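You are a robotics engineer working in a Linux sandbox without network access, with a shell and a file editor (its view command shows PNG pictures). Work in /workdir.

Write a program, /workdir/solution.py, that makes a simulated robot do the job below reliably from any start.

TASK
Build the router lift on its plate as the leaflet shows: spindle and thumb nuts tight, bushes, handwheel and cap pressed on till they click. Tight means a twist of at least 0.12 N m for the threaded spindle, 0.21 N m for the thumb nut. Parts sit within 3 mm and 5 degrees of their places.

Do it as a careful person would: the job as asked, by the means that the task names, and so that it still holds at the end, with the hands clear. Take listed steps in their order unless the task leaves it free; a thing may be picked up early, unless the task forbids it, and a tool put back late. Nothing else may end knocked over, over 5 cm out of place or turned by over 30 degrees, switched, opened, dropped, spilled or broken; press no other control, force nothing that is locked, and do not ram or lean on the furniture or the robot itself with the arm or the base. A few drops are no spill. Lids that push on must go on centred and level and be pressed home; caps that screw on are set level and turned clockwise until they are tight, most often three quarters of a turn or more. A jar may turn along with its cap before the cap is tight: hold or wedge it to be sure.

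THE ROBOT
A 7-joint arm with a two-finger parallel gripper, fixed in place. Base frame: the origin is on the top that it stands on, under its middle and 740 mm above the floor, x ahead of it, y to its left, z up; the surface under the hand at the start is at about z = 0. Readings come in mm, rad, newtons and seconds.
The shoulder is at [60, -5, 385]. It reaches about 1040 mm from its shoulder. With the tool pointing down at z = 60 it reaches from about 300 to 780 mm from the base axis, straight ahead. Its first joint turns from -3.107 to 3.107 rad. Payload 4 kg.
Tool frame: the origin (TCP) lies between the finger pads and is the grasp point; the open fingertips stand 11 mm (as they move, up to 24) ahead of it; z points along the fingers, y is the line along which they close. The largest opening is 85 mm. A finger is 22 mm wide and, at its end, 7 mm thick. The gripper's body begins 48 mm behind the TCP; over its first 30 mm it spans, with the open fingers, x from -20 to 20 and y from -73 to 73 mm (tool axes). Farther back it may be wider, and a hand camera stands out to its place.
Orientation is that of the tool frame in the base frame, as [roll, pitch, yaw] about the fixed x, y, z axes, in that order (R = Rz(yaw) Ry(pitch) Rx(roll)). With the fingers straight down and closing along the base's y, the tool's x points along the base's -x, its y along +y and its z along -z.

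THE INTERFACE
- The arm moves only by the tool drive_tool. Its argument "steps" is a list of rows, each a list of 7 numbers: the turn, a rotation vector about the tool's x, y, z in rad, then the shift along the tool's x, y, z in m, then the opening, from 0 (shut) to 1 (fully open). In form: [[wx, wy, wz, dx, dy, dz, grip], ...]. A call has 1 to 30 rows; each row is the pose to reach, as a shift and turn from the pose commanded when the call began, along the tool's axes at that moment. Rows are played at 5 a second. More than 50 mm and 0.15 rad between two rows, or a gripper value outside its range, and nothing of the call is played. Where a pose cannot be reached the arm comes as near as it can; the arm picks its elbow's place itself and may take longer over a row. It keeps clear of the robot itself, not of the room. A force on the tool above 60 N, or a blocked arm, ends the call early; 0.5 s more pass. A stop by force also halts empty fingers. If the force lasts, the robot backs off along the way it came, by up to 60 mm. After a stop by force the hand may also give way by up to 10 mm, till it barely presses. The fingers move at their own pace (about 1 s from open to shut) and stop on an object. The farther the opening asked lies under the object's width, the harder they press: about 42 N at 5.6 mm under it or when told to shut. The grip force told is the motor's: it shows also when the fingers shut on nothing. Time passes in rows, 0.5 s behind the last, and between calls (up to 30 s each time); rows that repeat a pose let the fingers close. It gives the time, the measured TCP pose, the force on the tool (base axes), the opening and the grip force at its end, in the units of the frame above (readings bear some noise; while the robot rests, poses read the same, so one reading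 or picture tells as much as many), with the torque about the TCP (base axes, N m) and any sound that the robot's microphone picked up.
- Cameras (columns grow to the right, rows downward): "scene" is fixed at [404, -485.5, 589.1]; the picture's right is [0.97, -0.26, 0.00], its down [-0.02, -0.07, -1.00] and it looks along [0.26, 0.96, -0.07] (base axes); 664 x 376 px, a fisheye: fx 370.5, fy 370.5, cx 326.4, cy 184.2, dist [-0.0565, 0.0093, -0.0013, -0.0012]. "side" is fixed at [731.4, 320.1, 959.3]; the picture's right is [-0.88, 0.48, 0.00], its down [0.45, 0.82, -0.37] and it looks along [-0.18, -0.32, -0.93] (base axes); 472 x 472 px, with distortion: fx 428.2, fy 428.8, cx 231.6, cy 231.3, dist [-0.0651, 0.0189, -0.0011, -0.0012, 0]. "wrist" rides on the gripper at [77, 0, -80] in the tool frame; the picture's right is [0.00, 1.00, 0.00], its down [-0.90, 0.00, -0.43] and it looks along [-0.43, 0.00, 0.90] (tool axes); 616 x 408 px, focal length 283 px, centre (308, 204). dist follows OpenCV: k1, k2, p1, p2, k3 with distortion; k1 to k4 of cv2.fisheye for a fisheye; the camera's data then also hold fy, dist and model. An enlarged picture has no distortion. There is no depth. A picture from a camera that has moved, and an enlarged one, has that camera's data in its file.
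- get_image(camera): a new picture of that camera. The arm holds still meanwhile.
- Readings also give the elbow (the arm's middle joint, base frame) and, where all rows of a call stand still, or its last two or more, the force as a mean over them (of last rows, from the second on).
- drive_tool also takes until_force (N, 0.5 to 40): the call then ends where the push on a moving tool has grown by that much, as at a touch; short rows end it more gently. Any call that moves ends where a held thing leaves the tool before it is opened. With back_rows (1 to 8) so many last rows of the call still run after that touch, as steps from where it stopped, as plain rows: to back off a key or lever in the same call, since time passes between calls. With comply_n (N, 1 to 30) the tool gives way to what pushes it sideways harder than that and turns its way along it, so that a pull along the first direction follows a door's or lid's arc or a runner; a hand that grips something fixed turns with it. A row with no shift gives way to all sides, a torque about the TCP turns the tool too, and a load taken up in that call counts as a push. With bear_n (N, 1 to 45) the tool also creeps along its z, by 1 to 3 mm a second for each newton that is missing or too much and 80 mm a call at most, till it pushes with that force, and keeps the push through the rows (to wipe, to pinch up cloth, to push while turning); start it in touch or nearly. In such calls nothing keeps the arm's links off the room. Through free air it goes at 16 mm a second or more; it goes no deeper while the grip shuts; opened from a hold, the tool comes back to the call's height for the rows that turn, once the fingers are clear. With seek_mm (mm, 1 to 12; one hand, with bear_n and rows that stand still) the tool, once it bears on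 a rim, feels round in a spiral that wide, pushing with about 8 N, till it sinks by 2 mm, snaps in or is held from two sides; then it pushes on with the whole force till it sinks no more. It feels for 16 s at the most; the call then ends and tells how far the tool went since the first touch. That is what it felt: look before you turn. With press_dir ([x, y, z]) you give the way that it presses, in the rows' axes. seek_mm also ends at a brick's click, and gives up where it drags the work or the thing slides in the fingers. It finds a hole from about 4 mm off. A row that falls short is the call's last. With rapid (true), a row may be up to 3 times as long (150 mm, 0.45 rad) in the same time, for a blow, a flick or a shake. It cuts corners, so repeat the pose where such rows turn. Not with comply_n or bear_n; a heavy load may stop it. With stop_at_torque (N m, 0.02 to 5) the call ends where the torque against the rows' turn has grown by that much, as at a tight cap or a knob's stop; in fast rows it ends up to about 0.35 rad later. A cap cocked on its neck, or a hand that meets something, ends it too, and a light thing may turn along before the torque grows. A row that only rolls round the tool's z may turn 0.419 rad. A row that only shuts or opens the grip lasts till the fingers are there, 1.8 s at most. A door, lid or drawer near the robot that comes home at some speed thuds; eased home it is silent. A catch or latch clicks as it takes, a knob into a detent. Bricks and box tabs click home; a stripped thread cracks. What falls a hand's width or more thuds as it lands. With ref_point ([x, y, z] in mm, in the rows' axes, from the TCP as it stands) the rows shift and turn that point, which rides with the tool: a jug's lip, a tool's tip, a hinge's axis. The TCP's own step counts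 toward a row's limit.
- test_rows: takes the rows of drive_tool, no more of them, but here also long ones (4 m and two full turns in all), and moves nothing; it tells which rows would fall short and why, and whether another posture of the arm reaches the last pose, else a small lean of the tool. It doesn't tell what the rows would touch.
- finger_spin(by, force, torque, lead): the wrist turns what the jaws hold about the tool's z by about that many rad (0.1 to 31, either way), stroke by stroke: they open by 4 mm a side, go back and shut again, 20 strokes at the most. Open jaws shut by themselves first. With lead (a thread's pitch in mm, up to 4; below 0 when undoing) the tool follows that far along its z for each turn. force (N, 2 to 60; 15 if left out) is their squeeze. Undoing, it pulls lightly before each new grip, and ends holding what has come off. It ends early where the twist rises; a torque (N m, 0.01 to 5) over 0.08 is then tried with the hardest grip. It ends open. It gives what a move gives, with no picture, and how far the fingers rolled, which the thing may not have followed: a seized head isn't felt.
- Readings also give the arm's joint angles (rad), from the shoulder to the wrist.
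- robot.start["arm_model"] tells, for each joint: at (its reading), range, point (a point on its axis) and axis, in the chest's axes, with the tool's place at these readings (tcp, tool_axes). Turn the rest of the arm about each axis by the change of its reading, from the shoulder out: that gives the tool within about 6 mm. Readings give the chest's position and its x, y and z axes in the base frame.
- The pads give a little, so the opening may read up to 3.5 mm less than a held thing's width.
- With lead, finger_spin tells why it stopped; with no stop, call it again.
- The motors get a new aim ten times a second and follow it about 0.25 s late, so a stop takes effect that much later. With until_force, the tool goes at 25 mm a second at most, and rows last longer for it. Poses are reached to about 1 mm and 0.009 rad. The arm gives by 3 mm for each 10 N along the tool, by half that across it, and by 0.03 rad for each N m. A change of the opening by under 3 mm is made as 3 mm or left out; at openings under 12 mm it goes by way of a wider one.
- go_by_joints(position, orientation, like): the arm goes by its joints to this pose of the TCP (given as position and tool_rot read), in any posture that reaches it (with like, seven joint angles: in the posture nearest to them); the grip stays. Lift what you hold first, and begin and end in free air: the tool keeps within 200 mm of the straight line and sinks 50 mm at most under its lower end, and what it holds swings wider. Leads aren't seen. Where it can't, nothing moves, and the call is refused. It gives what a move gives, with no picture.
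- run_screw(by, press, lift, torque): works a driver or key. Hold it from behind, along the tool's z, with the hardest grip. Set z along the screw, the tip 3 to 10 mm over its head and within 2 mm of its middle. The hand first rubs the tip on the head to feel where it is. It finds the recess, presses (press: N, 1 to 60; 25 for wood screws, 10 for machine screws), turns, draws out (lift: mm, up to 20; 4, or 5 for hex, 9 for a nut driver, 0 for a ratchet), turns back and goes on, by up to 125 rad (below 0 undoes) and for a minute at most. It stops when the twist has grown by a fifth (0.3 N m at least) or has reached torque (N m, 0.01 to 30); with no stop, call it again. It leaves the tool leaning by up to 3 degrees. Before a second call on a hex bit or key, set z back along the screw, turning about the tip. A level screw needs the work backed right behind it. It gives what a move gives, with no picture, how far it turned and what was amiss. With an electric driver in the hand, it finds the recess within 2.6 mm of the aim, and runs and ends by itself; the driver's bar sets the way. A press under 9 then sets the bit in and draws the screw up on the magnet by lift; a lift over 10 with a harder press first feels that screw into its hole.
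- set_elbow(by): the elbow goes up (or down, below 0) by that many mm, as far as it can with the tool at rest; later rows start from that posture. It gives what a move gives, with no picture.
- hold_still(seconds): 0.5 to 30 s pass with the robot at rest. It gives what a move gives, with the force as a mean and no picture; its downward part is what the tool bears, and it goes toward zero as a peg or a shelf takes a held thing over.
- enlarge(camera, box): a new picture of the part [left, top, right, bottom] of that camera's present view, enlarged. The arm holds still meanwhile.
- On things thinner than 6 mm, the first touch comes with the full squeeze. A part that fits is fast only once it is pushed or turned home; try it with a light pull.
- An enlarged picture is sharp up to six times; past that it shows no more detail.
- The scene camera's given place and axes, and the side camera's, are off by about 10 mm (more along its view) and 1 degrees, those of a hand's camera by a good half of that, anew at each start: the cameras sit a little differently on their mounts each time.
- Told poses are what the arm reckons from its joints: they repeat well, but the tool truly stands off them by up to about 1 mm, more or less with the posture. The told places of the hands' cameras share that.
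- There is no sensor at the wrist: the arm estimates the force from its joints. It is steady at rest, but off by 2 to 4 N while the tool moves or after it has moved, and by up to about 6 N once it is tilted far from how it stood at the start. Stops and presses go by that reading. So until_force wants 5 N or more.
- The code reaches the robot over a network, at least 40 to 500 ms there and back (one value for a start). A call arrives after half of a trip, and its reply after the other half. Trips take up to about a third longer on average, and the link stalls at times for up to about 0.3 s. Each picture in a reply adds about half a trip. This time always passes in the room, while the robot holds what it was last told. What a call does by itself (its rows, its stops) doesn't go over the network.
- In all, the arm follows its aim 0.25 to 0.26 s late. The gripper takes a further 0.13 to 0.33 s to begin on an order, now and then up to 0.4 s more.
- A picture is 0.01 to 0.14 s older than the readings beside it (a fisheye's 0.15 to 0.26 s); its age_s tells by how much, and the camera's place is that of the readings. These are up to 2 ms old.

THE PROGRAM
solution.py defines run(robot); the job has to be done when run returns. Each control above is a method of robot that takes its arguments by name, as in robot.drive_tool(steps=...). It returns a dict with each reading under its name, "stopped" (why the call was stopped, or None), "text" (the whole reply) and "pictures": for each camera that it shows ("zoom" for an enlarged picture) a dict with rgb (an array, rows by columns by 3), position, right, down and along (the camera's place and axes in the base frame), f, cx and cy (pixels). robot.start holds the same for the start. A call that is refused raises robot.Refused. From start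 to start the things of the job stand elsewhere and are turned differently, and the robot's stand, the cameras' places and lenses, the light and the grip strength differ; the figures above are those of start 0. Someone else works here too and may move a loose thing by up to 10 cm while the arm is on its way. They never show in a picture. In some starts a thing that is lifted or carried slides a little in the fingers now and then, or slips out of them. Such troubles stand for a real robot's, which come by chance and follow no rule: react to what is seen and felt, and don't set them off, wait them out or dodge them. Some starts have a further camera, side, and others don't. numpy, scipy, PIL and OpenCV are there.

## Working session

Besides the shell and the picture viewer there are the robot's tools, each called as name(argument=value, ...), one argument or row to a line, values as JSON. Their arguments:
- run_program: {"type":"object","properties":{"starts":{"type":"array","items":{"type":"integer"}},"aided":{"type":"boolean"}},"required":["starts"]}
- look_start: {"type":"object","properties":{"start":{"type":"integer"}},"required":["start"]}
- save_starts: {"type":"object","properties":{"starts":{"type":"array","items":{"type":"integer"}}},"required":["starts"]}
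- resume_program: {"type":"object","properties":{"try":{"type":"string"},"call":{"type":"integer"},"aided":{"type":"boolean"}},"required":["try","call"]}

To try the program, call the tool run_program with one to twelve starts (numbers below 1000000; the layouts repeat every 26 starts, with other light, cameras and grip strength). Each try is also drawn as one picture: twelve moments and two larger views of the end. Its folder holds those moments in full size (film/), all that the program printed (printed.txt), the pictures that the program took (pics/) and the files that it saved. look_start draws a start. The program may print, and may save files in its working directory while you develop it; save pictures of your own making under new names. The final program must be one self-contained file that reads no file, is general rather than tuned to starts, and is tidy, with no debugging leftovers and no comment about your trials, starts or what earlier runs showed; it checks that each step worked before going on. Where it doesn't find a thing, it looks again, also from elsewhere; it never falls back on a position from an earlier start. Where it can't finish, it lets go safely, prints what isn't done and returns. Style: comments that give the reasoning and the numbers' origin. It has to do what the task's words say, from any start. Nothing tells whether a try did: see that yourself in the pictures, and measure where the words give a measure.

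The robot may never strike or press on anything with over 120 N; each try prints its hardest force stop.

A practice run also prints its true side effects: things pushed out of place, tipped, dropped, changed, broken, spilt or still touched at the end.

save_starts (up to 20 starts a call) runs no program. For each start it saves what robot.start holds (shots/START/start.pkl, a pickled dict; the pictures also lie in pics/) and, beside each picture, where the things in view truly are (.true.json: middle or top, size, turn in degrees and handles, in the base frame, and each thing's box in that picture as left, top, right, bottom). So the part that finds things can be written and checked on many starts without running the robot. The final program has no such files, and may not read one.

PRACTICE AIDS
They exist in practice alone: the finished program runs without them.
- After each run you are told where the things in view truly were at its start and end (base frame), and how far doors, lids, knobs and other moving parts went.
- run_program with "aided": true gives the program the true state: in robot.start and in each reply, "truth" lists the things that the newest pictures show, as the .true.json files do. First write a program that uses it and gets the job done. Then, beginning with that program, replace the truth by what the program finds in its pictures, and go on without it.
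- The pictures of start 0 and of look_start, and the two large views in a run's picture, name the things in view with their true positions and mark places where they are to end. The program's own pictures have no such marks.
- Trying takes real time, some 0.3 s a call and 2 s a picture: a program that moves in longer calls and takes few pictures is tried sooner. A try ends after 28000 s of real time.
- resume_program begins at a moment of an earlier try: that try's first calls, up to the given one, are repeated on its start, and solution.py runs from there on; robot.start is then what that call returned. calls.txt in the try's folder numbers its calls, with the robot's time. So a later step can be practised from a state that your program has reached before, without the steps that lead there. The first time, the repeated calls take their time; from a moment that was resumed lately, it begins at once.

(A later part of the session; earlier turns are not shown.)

View /workdir/tmp/m.png

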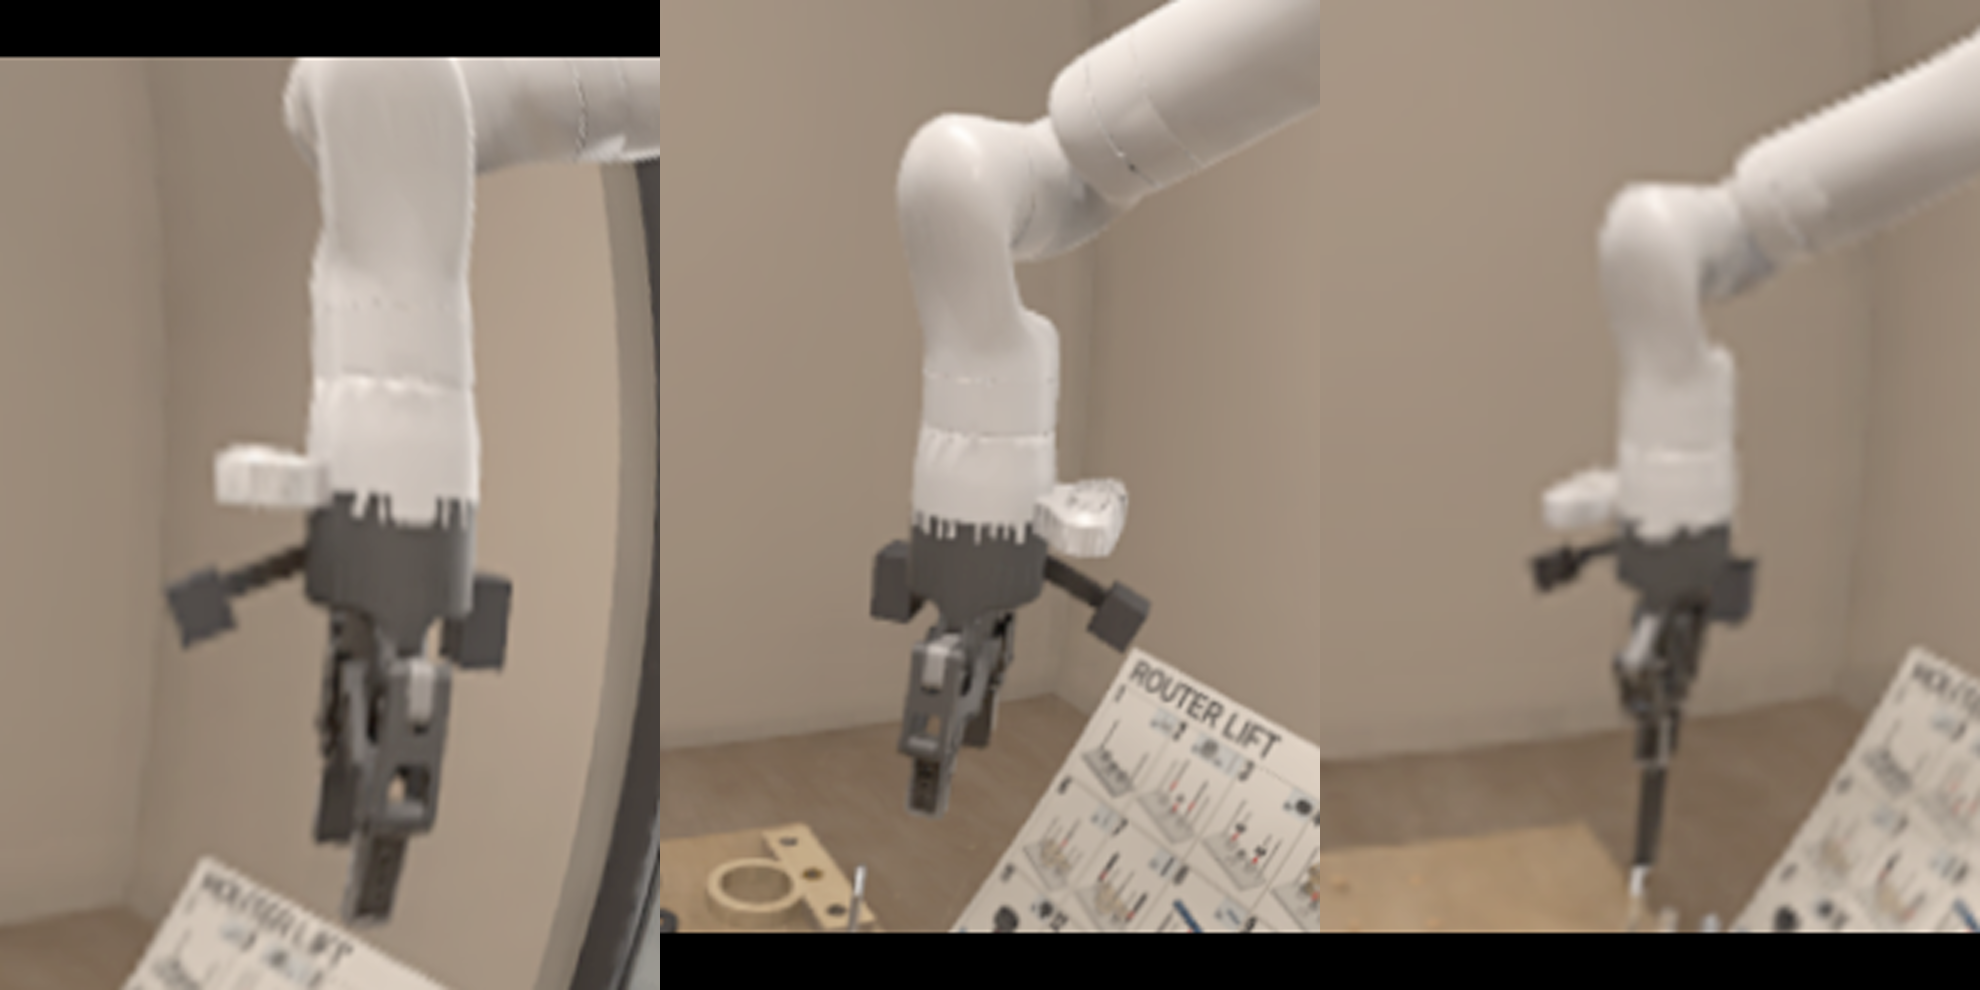

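```bash
cd /workdir/dev; ls; wc -l p?_*.py; cat p1_base.py
```

```text
c0.py
c1.py
c2.py
c3.py
c4.py
c5.py
c6.py
c7.py
c8.py
d1.py
d10.py
d2.py
d3.py
d4.py
d5.py
d6.py
d7.py
d8.py
d9.py
dbg.py
ds.py
e1.py
e2.py
e3.py
ed.py
g1.py
g10.py
g11.py
g12.py
g2.py
g3.py
g4.py
g5.py
g6.py
g7.py
g8.py
g9.py
h1.py
lg.sh
lib0.py
m0.npy
mk.sh
mk11.sh
mont.py
off.py
ol.py
old1
p1_base.py
p2_vision.py
p3_plate.py
p4_parts.py
p5_job.old
p5_job.py
p6_run.py
par.sh
pl0.txt
pl1.txt
pl2.txt
pl3.txt
r1.py
s1.py
s2.py
s3.py
show.py
t1.py
t10.py
t11.py
t11b.py
t12.py
t2.py
t3.py
t4.py
t5.py
t6.py
t7.py
t8.py
t9.py
x1.py
x2.py
x3.py
x4.py
x5.py
x6.py
x7.py
x8.py
x9.py
  268 p1_base.py
  316 p2_vision.py
   77 p3_plate.py
  118 p4_parts.py
  872 p5_job.py
   16 p6_run.py
 1667 total
"""Builds the router lift on its plate, step by step as the leaflet shows."""
import re
from collections import namedtuple
from contextlib import suppress
from copy import copy
from functools import cache
from itertools import compress, islice, product
from operator import itemgetter

import cv2
import numpy as np
from scipy.optimize import least_squares
from scipy.spatial.transform import Rotation

first = itemgetter(0)
UP = np.array([0.0, 0.0, 1.0])

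# ---------------------------------------------------------------- poses (4 x 4, mm and rad)


def frame(position=(0, 0, 0), turn=(0, 0, 0)):
    """A pose from a position and a rotation vector or matrix."""
    pose = np.eye(4)
    turn = np.asarray(turn, float)
    pose[:3, :3] = turn if turn.ndim == 2 else Rotation.from_rotvec(turn).as_matrix()
    pose[:3, 3] = position
    return pose


def shift(x=0.0, y=0.0, z=0.0):
    return frame((x, y, z))


def spin(angle):
    return frame(turn=(0, 0, angle))


def inverse(pose):
    return frame(-pose[:3, :3].T @ pose[:3, 3], pose[:3, :3].T)


def apply(pose, points):
    return np.asarray(points, float) @ pose[:3, :3].T + pose[:3, 3]


def turn_of(pose):
    return Rotation.from_matrix(pose[:3, :3]).as_rotvec()


def heading(pose):
    """The direction of a pose's x axis, seen from above."""
    return np.arctan2(pose[1, 0], pose[0, 0])


def slant(pose):
    """The angle between a pose's z axis and the vertical."""
    return np.arccos(min(1.0, abs(pose[2, 2])))


def level(angle):
    """The level unit vector with this heading."""
    return np.array([np.cos(angle), np.sin(angle), 0.0])


def wrap(angle):
    return (angle + np.pi) % (2 * np.pi) - np.pi


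def between(start, end, share):
    """The pose that lies this share of the straight way from one pose to another."""
    step = inverse(start) @ end
    return start @ frame(step[:3, 3] * share, turn_of(step) * share)


def tool_down(position, yaw, lean=0.0):
    """Fingers down and the camera towards `yaw`; they lean about their closing line,
    the tips going towards the camera's side for lean > 0."""
    return shift(*position) @ spin(yaw) @ frame(turn=(np.pi, 0, 0)) @ frame(turn=(0, lean, 0))


def lean_of(tool):
    return np.arcsin(tool[2, 0])


def at_height(pose, z):
    return shift(z=z - pose[2, 3]) @ pose


# ---------------------------------------------------------------- the arm

FULL_OPENING = 85.0
# The hand camera in the tool frame, as told: columns right, down, along; pitched by 25.5 degrees.
TOLD_MOUNT = frame((77, 0, -79.5)) @ frame(turn=(0, np.radians(-25.5), 0)) @ spin(np.pi / 2)
SHOULDER = np.array([60.0, 0.0, 385.0])
# From the arm's model: the wrist lies 310 mm behind the TCP. Upper arm and forearm hold it 262 to
# 715 mm from the shoulder while the elbow stays 0.1 rad and more off its limits.
WRIST, UPPER_ARM, FOREARM, NEAREST, FARTHEST = 310.0, 421.0, 314.0, 262.0, 715.0
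# At this height of the TCP the hand is well above the leaflet, and the camera sees the whole board.
HIGH = 430.0


class Trouble(Exception):
    """A step did not work out."""


def fingertip(opening):
    """How far the tips stand ahead of the TCP. They swing on 57 mm links: 11 mm ahead when
    open, 24 mm when shut."""
    return np.sqrt(57.15 ** 2 - (opening / 2 - 5.5) ** 2) - 32.6


def stretch(pose):
    return np.linalg.norm(apply(pose, (0, 0, -WRIST)) - SHOULDER)


def outward(point):
    return np.arctan2(point[1] - SHOULDER[1], point[0] - SHOULDER[0])


def plain_joints(pose):
    """The joint angles for a tool's pose in the plain posture: elbow up, straight over the line
    from shoulder to wrist. There the arm sweeps least of the room."""
    wrist, length = apply(pose, (0, 0, -WRIST)), np.clip(stretch(pose), NEAREST, FARTHEST)
    bend = np.arccos((length ** 2 - UPPER_ARM ** 2 - FOREARM ** 2) / (2 * UPPER_ARM * FOREARM))
    pitch = np.arccos((wrist - SHOULDER)[2] / stretch(pose)) - np.arcsin(np.sin(bend) * FOREARM / length)
    rest = inverse(spin(outward(wrist)) @ frame(turn=(0, pitch + bend, 0))) @ pose @ spin(np.pi)
    twist = wrap(2 * np.arctan2(rest[1, 2], rest[0, 2])) / 2
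    nod = np.arctan2(rest[:3, 2] @ level(twist), rest[2, 2])
    roll = heading(inverse(spin(twist) @ frame(turn=(0, nod, 0))) @ rest)
    return np.array([outward(wrist), pitch, 0, bend, -twist, nod, -roll])


def reachable(pose):
    """Whether the plain posture gets there, 0.1 rad off the ends of the last two joints (2.04, 3.05)."""
    return NEAREST <= stretch(pose) <= FARTHEST and (abs(plain_joints(pose)[5:]) < (1.94, 2.95)).all()


def within_reach(pose):
    """The pose, raised or drawn towards the shoulder as far as need be."""
    while stretch(pose) < NEAREST:
        pose = shift(z=3) @ pose
    while stretch(pose) > FARTHEST:
        pose = shift(*-3 * level(outward(pose[:, 3]))) @ pose
    return pose


def overhead(pose):
    """High above a pose, with the fingers straight down."""
    return within_reach(tool_down((*pose[:2, 3], HIGH), heading(pose)))


class Arm:
    """Moves the tool through absolute poses. drive_tool counts from the pose last commanded,
    which is not told, so that pose is tracked as `aim`."""

    def __init__(self, robot):
        self.robot = robot
        self.opening, self.mount = FULL_OPENING, TOLD_MOUNT
        self.clicked = self.dropped = False
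        self.whole_picture = robot.get_image(camera="wrist")["pictures"]["wrist"]
        self.take(robot.start)
        self.aim = self.pose

    def take(self, reply):
        self.reply = reply
        self.pose = frame(reply["position"], Rotation.from_euler("xyz", reply["tool_rot"]).as_matrix())
        self.width, self.joints = reply["grip_width"], reply["joint angles"]
        self.clicked |= bool(re.search("heard:.*(snap|click)", reply["text"]))
        self.dropped |= "left the tool" in reply["text"]
        return reply

    def call(self, name, **arguments):
        """Any control that moves the arm by itself; the aim is then where the tool stands."""
        try:
            reply = self.take(getattr(self.robot, name)(**arguments))
        except self.robot.Refused as refusal:
            raise Trouble(f"{name} was refused: {refusal}") from None
        self.aim = self.pose
        return reply

    def play(self, poses, **options):
        """Plays poses as rows, 30 to a call. Tells whether a touch that was asked for ended them."""
        grip = float(np.clip(self.opening / FULL_OPENING, 0, 1))
        for begin in range(0, len(poses), 30):
            path = [self.aim] + poses[begin:begin + 30]
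            steps = [inverse(self.aim) @ pose for pose in path[1:]]
            rows = [[*turn_of(step).tolist(), *(step[:3, 3] / 1000).tolist(), grip] for step in steps]
            reply = self.call("drive_tool", steps=rows, **options)
            stopped = reply["stopped"] or ("out of reach" if "out of reach" in reply["text"] else None)
            if not stopped:
                self.aim = self.pose if "bear_n" in options else path[-1]
            elif "until_force" in options and "force" in stopped:
                # After a touch the commanded pose lies on the rows' line, as far along as the tool got.
                passed = [between(a, b, share) for a, b in zip(path, path[1:]) for share in np.linspace(0, 1, 21)]
                self.aim = min(passed, key=lambda pose: np.linalg.norm(pose[:3, 3] - self.pose[:3, 3]))
                return True
            else:
                raise Trouble(f"the arm stopped: {stopped}")
        return False

    def rows(self, goals, step):
        """Poses along straight lines through the goals, at most `step` mm and 0.12 rad apart.
        The last is repeated, so that the arm comes to rest."""
        poses, last = [], self.aim
        for goal in goals:
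            way = inverse(last) @ goal
            count = int(np.ceil(max(np.linalg.norm(way[:3, 3]) / step, np.linalg.norm(turn_of(way)) / 0.12, 1)))
            poses += [between(last, goal, (k + 1) / count) for k in range(count)]
            last = goal
        return poses + [last]

    def move(self, *goals, step=40.0):
        """A move through free air."""
        self.play(self.rows(goals, step))
        # Readings scatter by 0.3 mm: a difference of that size corrects the tracked aim only by half.
        small = np.linalg.norm(self.aim[:3, 3] - self.pose[:3, 3]) < 1
        self.aim = between(self.aim, self.pose, 0.5 if small else 1)

    def feel(self, goal, step, force=7.0):
        """A move that ends at a touch. Tells whether there was one."""
        return self.play(self.rows([goal], step), until_force=force)

    def bear(self, goal):
        """A level move on which the tool bears straight down with 10 N."""
        self.play(self.rows([self.aim, goal], 8), bear_n=10, press_dir=(-self.aim[2, :3]).tolist())

    def seek(self):
        """Bears down on a rim and feels round for the hole."""
        still = [0.0] * 6 + [self.opening / FULL_OPENING]
        self.call("drive_tool", steps=[still] * 2, bear_n=10, seek_mm=4, press_dir=(-self.aim[2, :3]).tolist())

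    def set_opening(self, opening):
        self.opening = min(opening, FULL_OPENING)
        self.play([self.aim] * 2)

    def go_plainly(self, goal):
        """Goes by the joints to the plain posture. The way is not straight, so this is for high up."""
        reply = self.call("go_by_joints", position=goal[:3, 3].tolist(), like=plain_joints(goal).tolist(),
                          orientation=Rotation.from_matrix(goal[:3, :3]).as_euler("xyz").tolist())
        if reply["stopped"]:
            raise Trouble(f"the arm stopped: {reply['stopped']}")

    def survey(self):
        """All that the hand camera sees, twice enlarged and put together from four pictures."""
        height, width = (size // 2 for size in self.whole_picture["rgb"].shape[:2])
        tiles = [self.robot.enlarge(camera="wrist", box=[x, y, x + width, y + height])["pictures"]["zoom"]
                 for y in (0, height) for x in (0, width)]
        upper, lower = (stitched(left["rgb"], right["rgb"], 1) for left, right in (tiles[:2], tiles[2:]))
        return View({**tiles[0], "rgb": stitched(upper, lower, 0)}, self.mount)

    def look(self, points=None, margin=8.0):
        """A picture from the hand camera, enlarged round these points (base frame) if given."""
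        if points is None:
            picture = self.robot.get_image(camera="wrist")["pictures"]["wrist"]
        else:
            whole = self.whole_picture
            height, width = whole["rgb"].shape[:2]
            seen = apply(inverse(self.pose @ self.mount), points)
            depth = np.maximum(seen[:, 2:], 20)
            pixels = seen[:, :2] / depth * whole["f"] + (whole["cx"], whole["cy"])
            low = (pixels - margin * whole["f"] / depth).min(0)
            high = (pixels + margin * whole["f"] / depth).max(0)
            # Past six times an enlargement shows nothing new.
            size = np.array([width, height]) * np.clip(max((high - low) / (width, height)), 1 / 6, 0.99)
            corner = np.clip((low + high - size) / 2, 0, (width, height) - size)
            box = [int(v) for v in (*corner, *(corner + size))]
            picture = self.robot.enlarge(camera="wrist", box=box)["pictures"]["zoom"]
        return View(picture, self.mount)
```

```bash
cd /workdir/dev; cat p2_vision.py
```

```text
# ---------------------------------------------------------------- seeing: edges against outlines

# An outline with fewer points in the picture than this fits anywhere.
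FEWEST_POINTS = 20


class Outline:
    """Points on a thing's sharp edges, with the edges' directions."""

    def __init__(self, points, tangents):
        self.points, self.tangents = np.asarray(points, float), np.asarray(tangents, float)

    def moved(self, pose):
        return Outline(apply(pose, self.points), self.tangents @ pose[:3, :3].T)

    def only(self, keep):
        return Outline(self.points[keep], self.tangents[keep])

    def seen_from(self, eye):
        return self


def circle(radius, z, x=0.0, y=0.0):
    count = int(np.clip(4 * radius, 32, 80))
    angle = (np.arange(count) + 0.5) * 2 * np.pi / count
    cos, sin, flat = np.cos(angle), np.sin(angle), np.zeros(count)
    return Outline(np.c_[x + radius * cos, y + radius * sin, z + flat], np.c_[-sin, cos, flat])


def line(start, end, spacing):
    start, end = np.array(start, float), np.array(end, float)
    length = np.linalg.norm(end - start)
    count = max(2, int(length / spacing))
    share = (np.arange(count)[:, None] + 0.5) / count
    return Outline(start + share * (end - start), np.tile((end - start) / length, (count, 1)))


def polygon(corners, z, spacing=4.0):
    return join(line((*corners[k - 1], z), (*corners[k], z), spacing) for k in range(len(corners)))


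def rectangle(x0, x1, y0, y1, z):
    return polygon([(x0, y0), (x1, y0), (x1, y1), (x0, y1)], z)


def join(outlines):
    outlines = list(outlines)
    return Outline(np.vstack([one.points for one in outlines]), np.vstack([one.tangents for one in outlines]))


def blur(image, sigma):
    return cv2.GaussianBlur(image, (0, 0), sigma)


def sample(image, pixels):
    """Values between pixels; zero outside the image."""
    flat = pixels.reshape(-1, pixels.shape[-2], 2).astype(np.float32)
    values = cv2.remap(image, flat[..., 0], flat[..., 1], cv2.INTER_LINEAR)
    return values.reshape(pixels.shape[:-1] + image.shape[2:])


def peaks(image, count, apart):
    """The highest values of an image, so many pixels apart, as (value, (column, row))."""
    image = image.copy()
    for _ in range(count):
        _, value, _, pixel = cv2.minMaxLoc(image)
        cv2.circle(image, pixel, apart, -1e9, -1)
        yield value, pixel


def stitched(one, other, axis):
    """Two pictures side by side, the second's exposure matched to the first's along the seam."""
    gain = np.median((one.take(-1, axis) + 1.0) / (other.take(0, axis) + 1.0), axis=0)
    return np.concatenate([one, (other * gain).clip(0, 255).astype(np.uint8)], axis)


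def edge_field(tones):
    """Each pixel's edge as (cos, sin) of twice its direction, scaled by the contrast round about.
    So faint and strong edges count alike, and it doesn't matter which side is the brighter: on
    bare metal that changes with every view. Also returns the gradient that grain alone makes."""
    gx, gy = (cv2.Sobel(tones, cv2.CV_32F, dx, 1 - dx, scale=0.125) for dx in (1, 0))
    xx, yy, xy = (gx * gx).sum(2), (gy * gy).sum(2), (gx * gy).sum(2)
    energy = xx + yy
    grain = max(float(np.sqrt(np.median(np.append(energy[energy > 0], 0)))), 0.015)
    field = np.dstack([xx - yy, 2 * xy]) / (blur(energy, 2.5) + (3 * grain) ** 2)[..., None]
    return field.astype(np.float32), grain


def doubled(normals):
    return np.c_[normals[:, 0] ** 2 - normals[:, 1] ** 2, 2 * normals[:, 0] * normals[:, 1]]


class View:
    """One picture of the hand camera, with the tool's pose at that moment."""

    def __init__(self, picture, mount):
        self.rgb = picture["rgb"]
        axes = np.array([picture["right"], picture["down"], picture["along"]], float).T
        # The picture tells its pose more finely than the joint readings do.
        self.tool = frame(picture["position"], Rotation.from_matrix(axes).as_matrix()) @ inverse(TOLD_MOUNT)
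        self.camera = self.tool @ mount
        self.focal = picture["f"]
        self.centre = np.array([picture["cx"], picture["cy"]]) - 0.5
        # The root evens out the grain of dark and bright places.
        self.tones = blur(np.sqrt(self.rgb.astype(np.float32) + 4), 0.9)
        self.field, self.grain = edge_field(self.tones)
        self.news = np.ones(self.rgb.shape[:2], np.float32)

    def shifted(self, way):
        view = copy(self)
        view.camera = shift(*way) @ self.camera
        return view

    def project(self, points, camera=None):
        seen = apply(inverse(self.camera if camera is None else camera), points)
        return seen[..., :2] / np.maximum(seen[..., 2:], 1.0) * self.focal + self.centre

    def on_plane(self, pixels, z):
        """The points of a level plane that show at these pixels."""
        slopes = (np.asarray(pixels) - self.centre) / self.focal
        rays = slopes @ self.camera[:3, :2].T + self.camera[:3, 2]
        return self.camera[:3, 3] + rays * (z - self.camera[2, 3]) / rays[..., 2:]

    def changes_since(self, before, z):
        """Compares this picture with an earlier one from the same place. `news` then tells where
        edges have come or gone; returns pixels amid those places, the plainest first."""
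        height, width = self.rgb.shape[:2]
        pixels = np.dstack(np.meshgrid(np.arange(width), np.arange(height)))
        # Details only, as the exposure varies. The hand is back within 2 mm of its place: the
        # room is matched by way of the plane, and the fingers, which go along, as they are.
        now, then = (view.tones - blur(view.tones, 4) for view in (self, before))
        excess, slack = np.inf, np.ones((3, 3), np.uint8)
        for old in (sample(then, before.project(self.on_plane(pixels, z))), then):
            beyond = np.maximum(now - cv2.dilate(old, slack), cv2.erode(old, slack) - now).clip(0)
            excess = np.minimum(excess, blur(np.linalg.norm(beyond, axis=2), 2))
        # In units of 0.25 tones, which grain and faint shadows stay under.
        excess = (excess - 3 * np.median(excess)) / 0.25
        self.news = cv2.dilate(excess.clip(0, 1), np.ones((7, 7), np.uint8))
        amount = blur((excess - 1).clip(0, 4), 10)
        return [pixel for score, pixel in peaks(amount, 40, 50) if score > 0.2]

    def novelty(self, thing, pose):
        """How much of a thing's outline lies where the picture has changed."""
        pixels = self.project(apply(pose, self.outline_of(thing, pose).points))
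        return float(sample(self.news, pixels).mean()) if len(pixels) else 0.0

    def inside(self, pixels, border=3):
        height, width = self.rgb.shape[:2]
        return ((pixels >= border) & (pixels < (width - border, height - border))).all(-1)

    def pixels_per_mm(self, points):
        return self.focal / max(float(np.median(apply(inverse(self.camera), points)[..., 2])), 20.0)

    def outline_of(self, thing, pose):
        """The edges of a thing at this pose that lie in the picture, in its own frame.
        Edges that run towards the camera have no direction there and are left out."""
        eye = apply(inverse(pose), self.camera[:3, 3])
        outline = thing.seen_from(eye)
        rays = outline.points - eye
        across = abs((rays * outline.tangents).sum(1)) < 0.96 * np.linalg.norm(rays, axis=1)
        return outline.only(across & self.inside(self.project(apply(pose, outline.points))))

    def trace(self, outline):
        """Where an outline (base frame) shows, and its unit normals there."""
        pixels = self.project(outline.points)
        along = self.project(outline.points + 0.1 * outline.tangents) - pixels
        along /= np.linalg.norm(along, axis=1, keepdims=True) + 1e-12
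        return pixels, np.c_[along[:, 1], -along[:, 0]]

    def edges_near(self, outline, reach):
        """For each point the clearest edge within `reach` mm that runs its way:
        (where, normal, whether there is one)."""
        pixels, normals = self.trace(outline)
        span = max(reach * self.pixels_per_mm(outline.points), 1.5)
        offsets = np.arange(-np.ceil(span) - 1, np.ceil(span) + 1.1, 0.5)
        probes = pixels[:, None] + normals[:, None] * offsets[:, None]
        slope = np.linalg.norm(np.gradient(sample(self.tones, probes), 0.5, axis=1), axis=2)
        aligned = (sample(self.field, probes) * doubled(normals)[:, None]).sum(2)
        left, middle, right = slope[:, :-2], slope[:, 1:-1], slope[:, 2:]
        peak = (middle >= left) & (middle > right) & (middle > 2.5 * self.grain) & (aligned[:, 1:-1] > 0.2)
        worth = np.sqrt(middle) * peak * np.exp(-(offsets[1:-1] / span) ** 2) * (abs(offsets[1:-1]) <= span)
        rows, best = np.arange(len(pixels)), worth.argmax(1)
        a, b, c = left[rows, best], middle[rows, best], right[rows, best]
        offset = offsets[1:-1][best] + 0.25 * np.clip((a - c) / (a - 2 * b + c - 1e-9), -1, 1)
        found = (worth[rows, best] > 0) & self.inside(pixels, span + 3)
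        return pixels + normals * offset[:, None], normals, found

    def share(self, thing, pose):
        """How much of a thing's outline lies on edges, to a quarter of a mm or a pixel."""
        outline = self.outline_of(thing, pose).moved(pose)
        if len(outline.points) < FEWEST_POINTS:
            return 0.0
        near = max(0.25 * self.pixels_per_mm(outline.points), 0.8)
        edges, _, found = self.edges_near(outline, 0.3)
        return float(np.mean(found & (np.linalg.norm(edges - self.project(outline.points), axis=1) < near)))

    def from_above(self, centre, half, grid):
        """The edge field of a square of the level plane through `centre`, as a map."""
        steps = np.arange(-half, half + 1) * grid
        x, y = np.meshgrid(centre[0] + steps, centre[1] + steps)
        pixels = self.project(np.dstack([x, y, np.full(x.shape, centre[2])]))
        fine = self.pixels_per_mm([centre]) * grid
        tones = sample(blur(self.tones, 0.4 * fine) if fine > 1.5 else self.tones, pixels)
        valid = cv2.erode(self.inside(pixels).astype(np.uint8), np.ones((5, 5), np.uint8))
        field = blur(edge_field(tones)[0] * (valid * sample(self.news, pixels))[..., None], 0.8)
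        return field / np.maximum(np.linalg.norm(field, axis=2, keepdims=True), 1)


def nudged(pose, change, axes=None):
    """A pose shifted along, and turned about, the axes of a frame (its own, if none is given)."""
    axes = pose if axes is None else axes
    return axes @ frame(change[:3], change[3:]) @ inverse(axes) @ pose


def softened(misses, knee):
    """Misses for least squares: beyond the knee they grow only slowly, so wrong edges weigh little."""
    return np.sign(misses) * np.sqrt(np.log1p((misses / knee) ** 2)) * knee


def minimise(costs, values, rounds=15):
    """Least squares in steps from the given values, which are in units of their expected errors."""
    return values + least_squares(lambda step: costs(values + step), np.zeros(len(values)), max_nfev=rounds).x


def scan(view, thing, attitudes, centre, span, grid, count):
    """The best places for a thing within `span` of a centre, as (score, pose). Each attitude is
    a pose of the thing about that centre; its outline, cast from the camera onto the level plane
    through the centre, is slid over the picture's map of that plane."""
    eye, stencils = view.camera[:3, 3], []
    for attitude in attitudes:
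        pose = shift(*centre) @ attitude
        outline = thing.seen_from(apply(inverse(pose), eye)).moved(pose)
        here, ahead = (eye[:2] + (points - eye)[:, :2] * (centre[2] - eye[2]) / (points - eye)[:, 2:]
                       for points in (outline.points, outline.points + outline.tangents))
        # An edge weighs as much as it is long on the map.
        weights = -doubled(ahead - here) / (np.linalg.norm(ahead - here, axis=1, keepdims=True) + 1e-6)
        stencils.append((np.round((here - centre[:2]) / grid).astype(int), weights))
    margin, half = max(int(abs(cells).max()) for cells, _ in stencils), int(span / grid)
    field = view.from_above(centre, half + margin, grid)
    best = np.full((2 * half + 1,) * 2, -np.inf, np.float32)
    which = np.zeros(best.shape, int)
    for index, (cells, weights) in enumerate(stencils):
        stencil = np.zeros((2 * margin + 1, 2 * margin + 1, 2), np.float32)
        np.add.at(stencil, (cells[:, 1] + margin, cells[:, 0] + margin), weights)
        # Edges that fall together count once. A cell counts for the pose by what it shows above
        # the 0.3 that clutter gives, so that neither large nor small outlines are favoured.
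        stencil /= np.maximum(np.linalg.norm(stencil, axis=2, keepdims=True), 1)
        score = cv2.matchTemplate(field, stencil, cv2.TM_CCORR) - 0.3 * np.linalg.norm(stencil, axis=2).sum()
        which[score > best] = index
        best = np.maximum(best, score)
    return [(score, shift((column - half) * grid, (row - half) * grid) @ shift(*centre) @ attitudes[which[row, column]])
            for score, (column, row) in peaks(best, count, 3)]


def sweep(view, thing, pose, spans, pitch, axes=None):
    """Tries a thing's outline on a grid of nudges of its pose, up to `spans` (3 shifts, 3 turns),
    so fine that its points move by `pitch` mm from one to the next. Returns the best pose."""
    outline = view.outline_of(thing, pose)
    if len(outline.points) < FEWEST_POINTS:
        return pose
    pixels, normals = view.trace(outline.moved(pose))
    scale = view.pixels_per_mm(apply(pose, outline.points))
    motions, grids = [], []
    for axis in np.flatnonzero(spans):
        change = np.eye(6)[axis] * spans[axis]
        motion = (view.project(apply(nudged(pose, change, axes), outline.points))
                  - view.project(apply(nudged(pose, -change, axes), outline.points))) / 2
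        steps = int(np.ceil(np.linalg.norm(motion, axis=1).max() / scale / pitch))
        motions.append(motion / spans[axis])
        grids.append(np.linspace(-spans[axis], spans[axis], 2 * steps + 1))
    changes = np.stack(np.meshgrid(*grids), -1).reshape(-1, len(grids))
    field = blur(view.field, max(0.6 * pitch * scale, 0.5))
    wanted, motions = doubled(normals), np.array(motions)
    scores = np.concatenate([
        (sample(field, pixels + np.tensordot(changes[k:k + 4000], motions, 1)) * wanted).sum((1, 2))
        for k in range(0, len(changes), 4000)])
    best = np.zeros(6)
    best[np.flatnonzero(spans)] = changes[scores.argmax()]
    return nudged(pose, best, axes)


def refine(views, thing, pose, doubts, reaches=(0.6, 0.4, 0.3), prior=None, axes=None):
    """Fits a thing's pose to the edges near its outline, within shrinking reaches (mm). `doubts`
    tells how far each of the six nudges may be expected to go from the prior pose (0: not at all)."""
    doubts = np.asarray(doubts, float)
    free = np.flatnonzero(doubts)
    prior = pose if prior is None else prior
    axes = prior if axes is None else axes

    def posed(values):
        change = np.zeros(6)
        change[free] = values * doubts[free]
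        return nudged(prior, change, axes)

    away = inverse(axes) @ pose @ inverse(prior) @ axes
    values = np.r_[away[:3, 3], turn_of(away)][free] / doubts[free]
    for reach in reaches:
        pose, sights = posed(values), []
        for view in views:
            outline = view.outline_of(thing, pose)
            if len(outline.points) >= FEWEST_POINTS:
                edges, normals, found = view.edges_near(outline.moved(pose), reach)
                scale = view.pixels_per_mm(apply(pose, outline.points))
                sights.append((view, outline.points[found], edges[found], normals[found] / scale))

        def costs(trial):
            # A point that misses by 0.3 mm costs as much as a nudge by one doubt.
            moved = posed(trial)
            misses = [((view.project(apply(moved, points)) - edges) * normals).sum(1)
                      for view, points, edges, normals in sights]
            return np.concatenate([softened(miss, reach / 3) / 0.3 for miss in misses] + [trial])

        values = minimise(costs, values)
    return posed(values)
```

```bash
cd /workdir/dev; cat p3_plate.py p4_parts.py
```

```text
# ---------------------------------------------------------------- the plate and the camera's mount
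# Sizes were measured with the hand camera. The plate's frame has its origin on the spindle's
# axis, level with the board that the kit lies on; x runs along the row of studs and bosses, and
# y points away from the router's hole, towards the leaflet.

BOARD_Z, PLATE_TOP = 20.0, 10.0
ROD_X, STUD_X = 60.0, 105.0
PLATE_RINGS = join([circle(20.1, PLATE_TOP, 0, -52), circle(13.3, 22), circle(16.4, 22)]
                   + [circle(radius, 30, x) for x in (-ROD_X, ROD_X) for radius in (6.25, 19.35)])
PLATE = join([PLATE_RINGS, rectangle(-125, 125, -100, 35, PLATE_TOP)])


def plate_in(view, spot):
    """The likeliest pose of the plate in a picture from high above a spot, as (share, pose)."""
    attitudes = [frame((0, 0, -PLATE_TOP), (0, 0, yaw)) for yaw in np.radians(np.arange(0, 360, 2))]
    fits = []
    for _, rough in scan(view, PLATE, attitudes, np.r_[spot, BOARD_Z + PLATE_TOP], 350, 2.5, 5):
        pose = refine([view], PLATE, rough, (10, 10, 10, 0, 0, 0.05), (8, 5, 3, 2))
        fits.append((view.share(PLATE, pose), pose))
    return max(fits, key=first)


def find_plate(arm):
    """The plate's rough pose. Looks from further places until it shows."""
    for azimuth, radius in ((0, 540), (0.5, 520), (-0.5, 520), (0, 400), (0, 650), (1.1, 500), (-1.1, 500)):
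        spot = radius * level(azimuth)[:2]
        arm.go_plainly(tool_down((*spot, HIGH), azimuth, 0.3))
        view = arm.look()
        share, pose = plate_in(view, spot)
        note("plate", view, PLATE, pose, share)
        if share > 0.45:
            return pose
    raise Trouble("the plate is not to be seen")


def calibrate(arm, plate):
    """Finds the hand camera's true mount (it is off by up to 10 mm) and the plate's exact pose.
    Turning the hand shows the camera's place across the tool, a second height its direction,
    and leaning its place along the tool. Returns the plate's pose."""
    # Expected errors: the mount's as told; the plate's of a first sight, but it lies level.
    doubts = np.array([8, 8, 8, 0.02, 0.02, 0.02, 30, 30, 10, 0.002, 0.002, 0.1])
    state, sights = np.zeros(12), []

    def unpack(values):
        return nudged(TOLD_MOUNT, values[:6] * doubts[:6]), nudged(plate, values[6:] * doubts[6:])

    def costs(values):
        mount, pose = unpack(values)
        points = apply(pose, PLATE.points)
        misses = np.concatenate([((view.project(points, view.tool @ mount) - edges) * normals).sum(1)[found] / scale
                                 for view, scale, edges, normals, found in sights])
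        return np.r_[softened(misses, 0.4) / 1.2, values]

    ahead = np.arctan2(plate[1, 3], plate[0, 3])
    stations = ((0, 290, 0), (1.5, 290, 0), (1.5, 185, 0), (0.75, 185, 0.4), (0, 185, 0),
                (0, 200, -0.3), (-0.75, 185, 0.4), (-1.5, 185, 0), (-1.5, 290, 0))
    for yaw, height, lean in stations:
        pose = unpack(state)[1]
        spot = apply(pose, (0, -20, height)) - height * np.tan(lean) / 2 * level(ahead + yaw)
        arm.move(tool_down(spot, ahead + yaw, lean))
        known = len(sights) > 2
        view = arm.look(apply(pose, PLATE_RINGS.points), 8 if known else 25)
        seen = sweep(view, PLATE, pose, (6, 6, 0, 0, 0, 0) if known else (24, 24, 0, 0, 0, 0.03), 1.0)
        seen = refine([view], PLATE, seen, (3, 3, 8, 0.02, 0.02, 0.02), (2.5, 1.5, 0.8, 0.5))
        seen = refine([view], PLATE_RINGS, seen, (1, 1, 1, 0.005, 0.005, 0.005), (0.5,))
        note("calib", view, PLATE, seen, view.share(PLATE_RINGS, seen), (inverse(pose) @ seen)[:3, 3])
        if view.share(PLATE_RINGS, seen) > 0.35:
            placed = PLATE.moved(seen)
            sights.append((view, view.pixels_per_mm(placed.points), *view.edges_near(placed, 0.5)))
            state = minimise(costs, state, 25)
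            arm.mount = unpack(state)[0]
    if len(sights) < 6:
        raise Trouble("the plate shows too poorly to calibrate the camera")
    plate = unpack(state)[1]
    return frame(plate[:3, 3], (0, 0, heading(plate)))


# ---------------------------------------------------------------- the parts


class Round:
    """A turned part. Its frame stands on the middle of its foot, with z up its axis.

    profile: the corners (radius, z) of its outside, from foot to top.
    bore: (radius, from z, to z) of its hole; marks: further rings that show on its faces.
    band: (from z, to z) of where the fingers take it. Their tips go no lower, as they would meet
    what it is set on, unless `deepest` tells how low they may go."""

    middle, lean, is_bar = (0, 0), 0.0, False

    def __init__(self, name, profile, band, bore=None, marks=(), either_way=False, deepest=None):
        self.name, self.band, self.bore, self.either_way = name, band, bore, either_way
        self.profile, self.deepest = np.array(profile, float), band[0] if deepest is None else deepest
        self.radius, self.height = self.profile.max(0)
        self.width = 2 * self.radius_at(np.mean(band))
        self.mouth_radius = bore[0] if bore else self.radius
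        rings = [corner for corner in profile if corner[0] > 0] + list(marks)
        if bore:
            rings += [(bore[0], z) for z in bore[1:]]
        self.rings = join(circle(*ring) for ring in rings)
        self.hull = self.rings.points
        self.solids = [self.hull]

    def radius_at(self, z):
        return np.interp(z, self.profile[:, 1], self.profile[:, 0], left=0, right=0)

    def seen_from(self, eye):
        """Its rings and flanks, as far as it doesn't hide them itself."""
        towards, distance = np.arctan2(eye[1], eye[0]), np.hypot(eye[0], eye[1])
        pieces = [self.rings]
        for (radius, low), (above, high) in zip(self.profile, self.profile[1:]):
            if radius == above < distance and high > low:
                for angle in towards + np.arccos(radius / distance) * np.array([-1, 1]):
                    spot = (radius * np.cos(angle), radius * np.sin(angle))
                    pieces.append(line((*spot, low), (*spot, high), 1.5))
        outline = join(pieces)
        rays = eye - outline.points
        rays /= np.linalg.norm(rays, axis=1, keepdims=True)
        probes = outline.points[:, None] + rays[:, None] * np.geomspace(0.4, self.height + 2 * self.radius, 18)[:, None]
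        out, z = np.hypot(probes[..., 0], probes[..., 1]), probes[..., 2]
        solid = out < self.radius_at(z) - 0.03
        if self.bore:
            solid &= (out > self.bore[0] + 0.03) | (z < self.bore[1]) | (z > self.bore[2])
        return outline.only(~solid.any(1))

    def attitudes(self):
        """Every way it may lie, tilt by tilt, so finely that its ends move 2.5 mm from one to the next."""
        size = np.hypot(self.radius, self.height / 2)
        for tilt in np.radians(np.arange(0, 91 if self.either_way else 181, 15)):
            count = max(1, int(2 * np.pi * np.sin(tilt) * size / 2.5))
            yield [spin(2 * np.pi * k / count) @ frame(turn=(0, tilt, 0)) for k in range(count)]


class Bar:
    """A flat part that is taken across its width, at `middle`. Its frame is the plate's when it
    is in place, lifted to its underside. `pieces` are convex outlines that cover its top."""

    is_bar = True

    def __init__(self, name, top, pieces, middle, width, band, either_way, lean=0.0):
        self.name, self.top, self.middle, self.width, self.band = name, top, middle, width, band
        self.either_way, self.lean, self.height = either_way, lean, top.points[0, 2]
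        self.deepest, self.mouth_radius = band[0], 11
        self.solids = [piece.points for piece in pieces]
        self.hull = np.vstack([top.points, top.points * (1, 1, 0)])
        self.radius = np.hypot(*top.points[:, :2].T).max()

    def seen_from(self, eye):
        return self.top

    def attitudes(self):
        yield [spin(angle) for angle in np.arange(0, np.pi if self.either_way else 2 * np.pi, 2.5 / self.radius)]


def barrel(radius, low, high, bevel=(0.6, 0.6)):
    """The corners of a cylinder whose edges are bevelled by (width, height)."""
    return [(radius - bevel[0], low), (radius, low + bevel[1]), (radius, high - bevel[1]), (radius - bevel[0], high)]


def carriage(z=22):
    ring, edge = circle(42.6, z, 0, -52), rectangle(-83, 83, -19, 26, z)
    sixths = np.arange(6) * np.pi / 3
    hexagons = [polygon(radius * np.c_[np.sin(sixths), np.cos(sixths)], z, 1.5) for radius in (11.1, 6.25)]
    top = join([circle(9.25, z, -ROD_X), circle(9.25, z, ROD_X), circle(32.35, z, 0, -52), *hexagons,
                ring.only(ring.points[:, 1] < -21),
                edge.only((edge.points[:, 1] > -19) | (abs(edge.points[:, 0]) > 28))])
    return Bar("carriage", top, (ring, edge), (0, 2.3), 47.8, (11, 22), either_way=False, lean=0.15)


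def bridge(z=10):
    holes = ((4.56, -STUD_X), (6.68, -ROD_X), (8.2, 0), (6.68, ROD_X), (4.56, STUD_X))
    top = join([rectangle(-120, 120, -16, 16, z)] + [circle(radius, z, x) for radius, x in holes])
    return Bar("bridge", top, (top,), (0, 0), 32, (2, 10), either_way=True)


BEARING = Round("thrust bearing", barrel(12.95, 0, 12), (5.5, 11.4), (4.48, 0, 12),
                [(radius, z) for radius in (6.97, 10.45) for z in (0, 12)], either_way=True)
ROD = Round("guide rod", barrel(5.99, 0, 118, (1.5, 2.5)), (96, 115), either_way=True)
BUFFER = Round("rubber buffer", barrel(19.92, 0, 8), (1, 7.4), (6.55, 0, 8), either_way=True)
BUSH = Round("bush", barrel(8.96, 0, 20)[:2] + [(8.96, 20)] + barrel(12.5, 20, 28), (20.6, 27.4), (6.3, 0, 28), deepest=18)
SPINDLE = Round("threaded spindle", [(2.8, 0), (3.98, 2), (3.98, 27.5), (5.97, 29.5), (5.97, 91), (3.98, 93),
                                     (3.98, 143), (2.8, 145)], (78, 90))
TUBE = Round("pillar tube", barrel(8.96, 0, 108), (86, 107), (4.55, 0, 108), either_way=True)
COLLAR = Round("brass collar", barrel(7.97, 0, 10)[:2] + [(7.97, 10)] + barrel(11.95, 10, 18), (11.5, 17.4), (4.25, 0, 18))
WASHER = Round("pillar washer", barrel(10.95, 0, 3), (0.6, 2.4), (4.4, 0, 3), either_way=True, deepest=-2.5)
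SCALE = Round("scale ring", barrel(19.95, 0, 9), (2, 8.4), (4.4, 0, 9), either_way=True)
NUT = Round("thumb nut", barrel(7.97, 0, 4)[:2] + [(7.97, 4)] + barrel(14.65, 4, 14), (4, 13.4), (4.2, 0, 14))
WHEEL = Round("handwheel", [(10.7, 0), (10.7, 20)] + barrel(27.95, 20, 35), (21, 34.4), (9.3, 27, 35))
CAP = Round("hub cap", [(9, 0), (9, 4), (12.98, 4), (12.98, 13), (0, 16)], (5.5, 13))
CARRIAGE, BRIDGE = carriage(), bridge()
CUP = Round("cup", [(16.95, 10), (16.95, 21.4), (16.4, 22)], (10, 21), (13.3, 18, 22))
BOSS = Round("boss", [(19.92, 10), (19.92, 29.4), (19.35, 30)], (10, 29), (6.25, 10, 30))
STUD = Round("stud", [(3.95, 10), (3.95, 138.5), (3.05, 140)], (10, 138))
```

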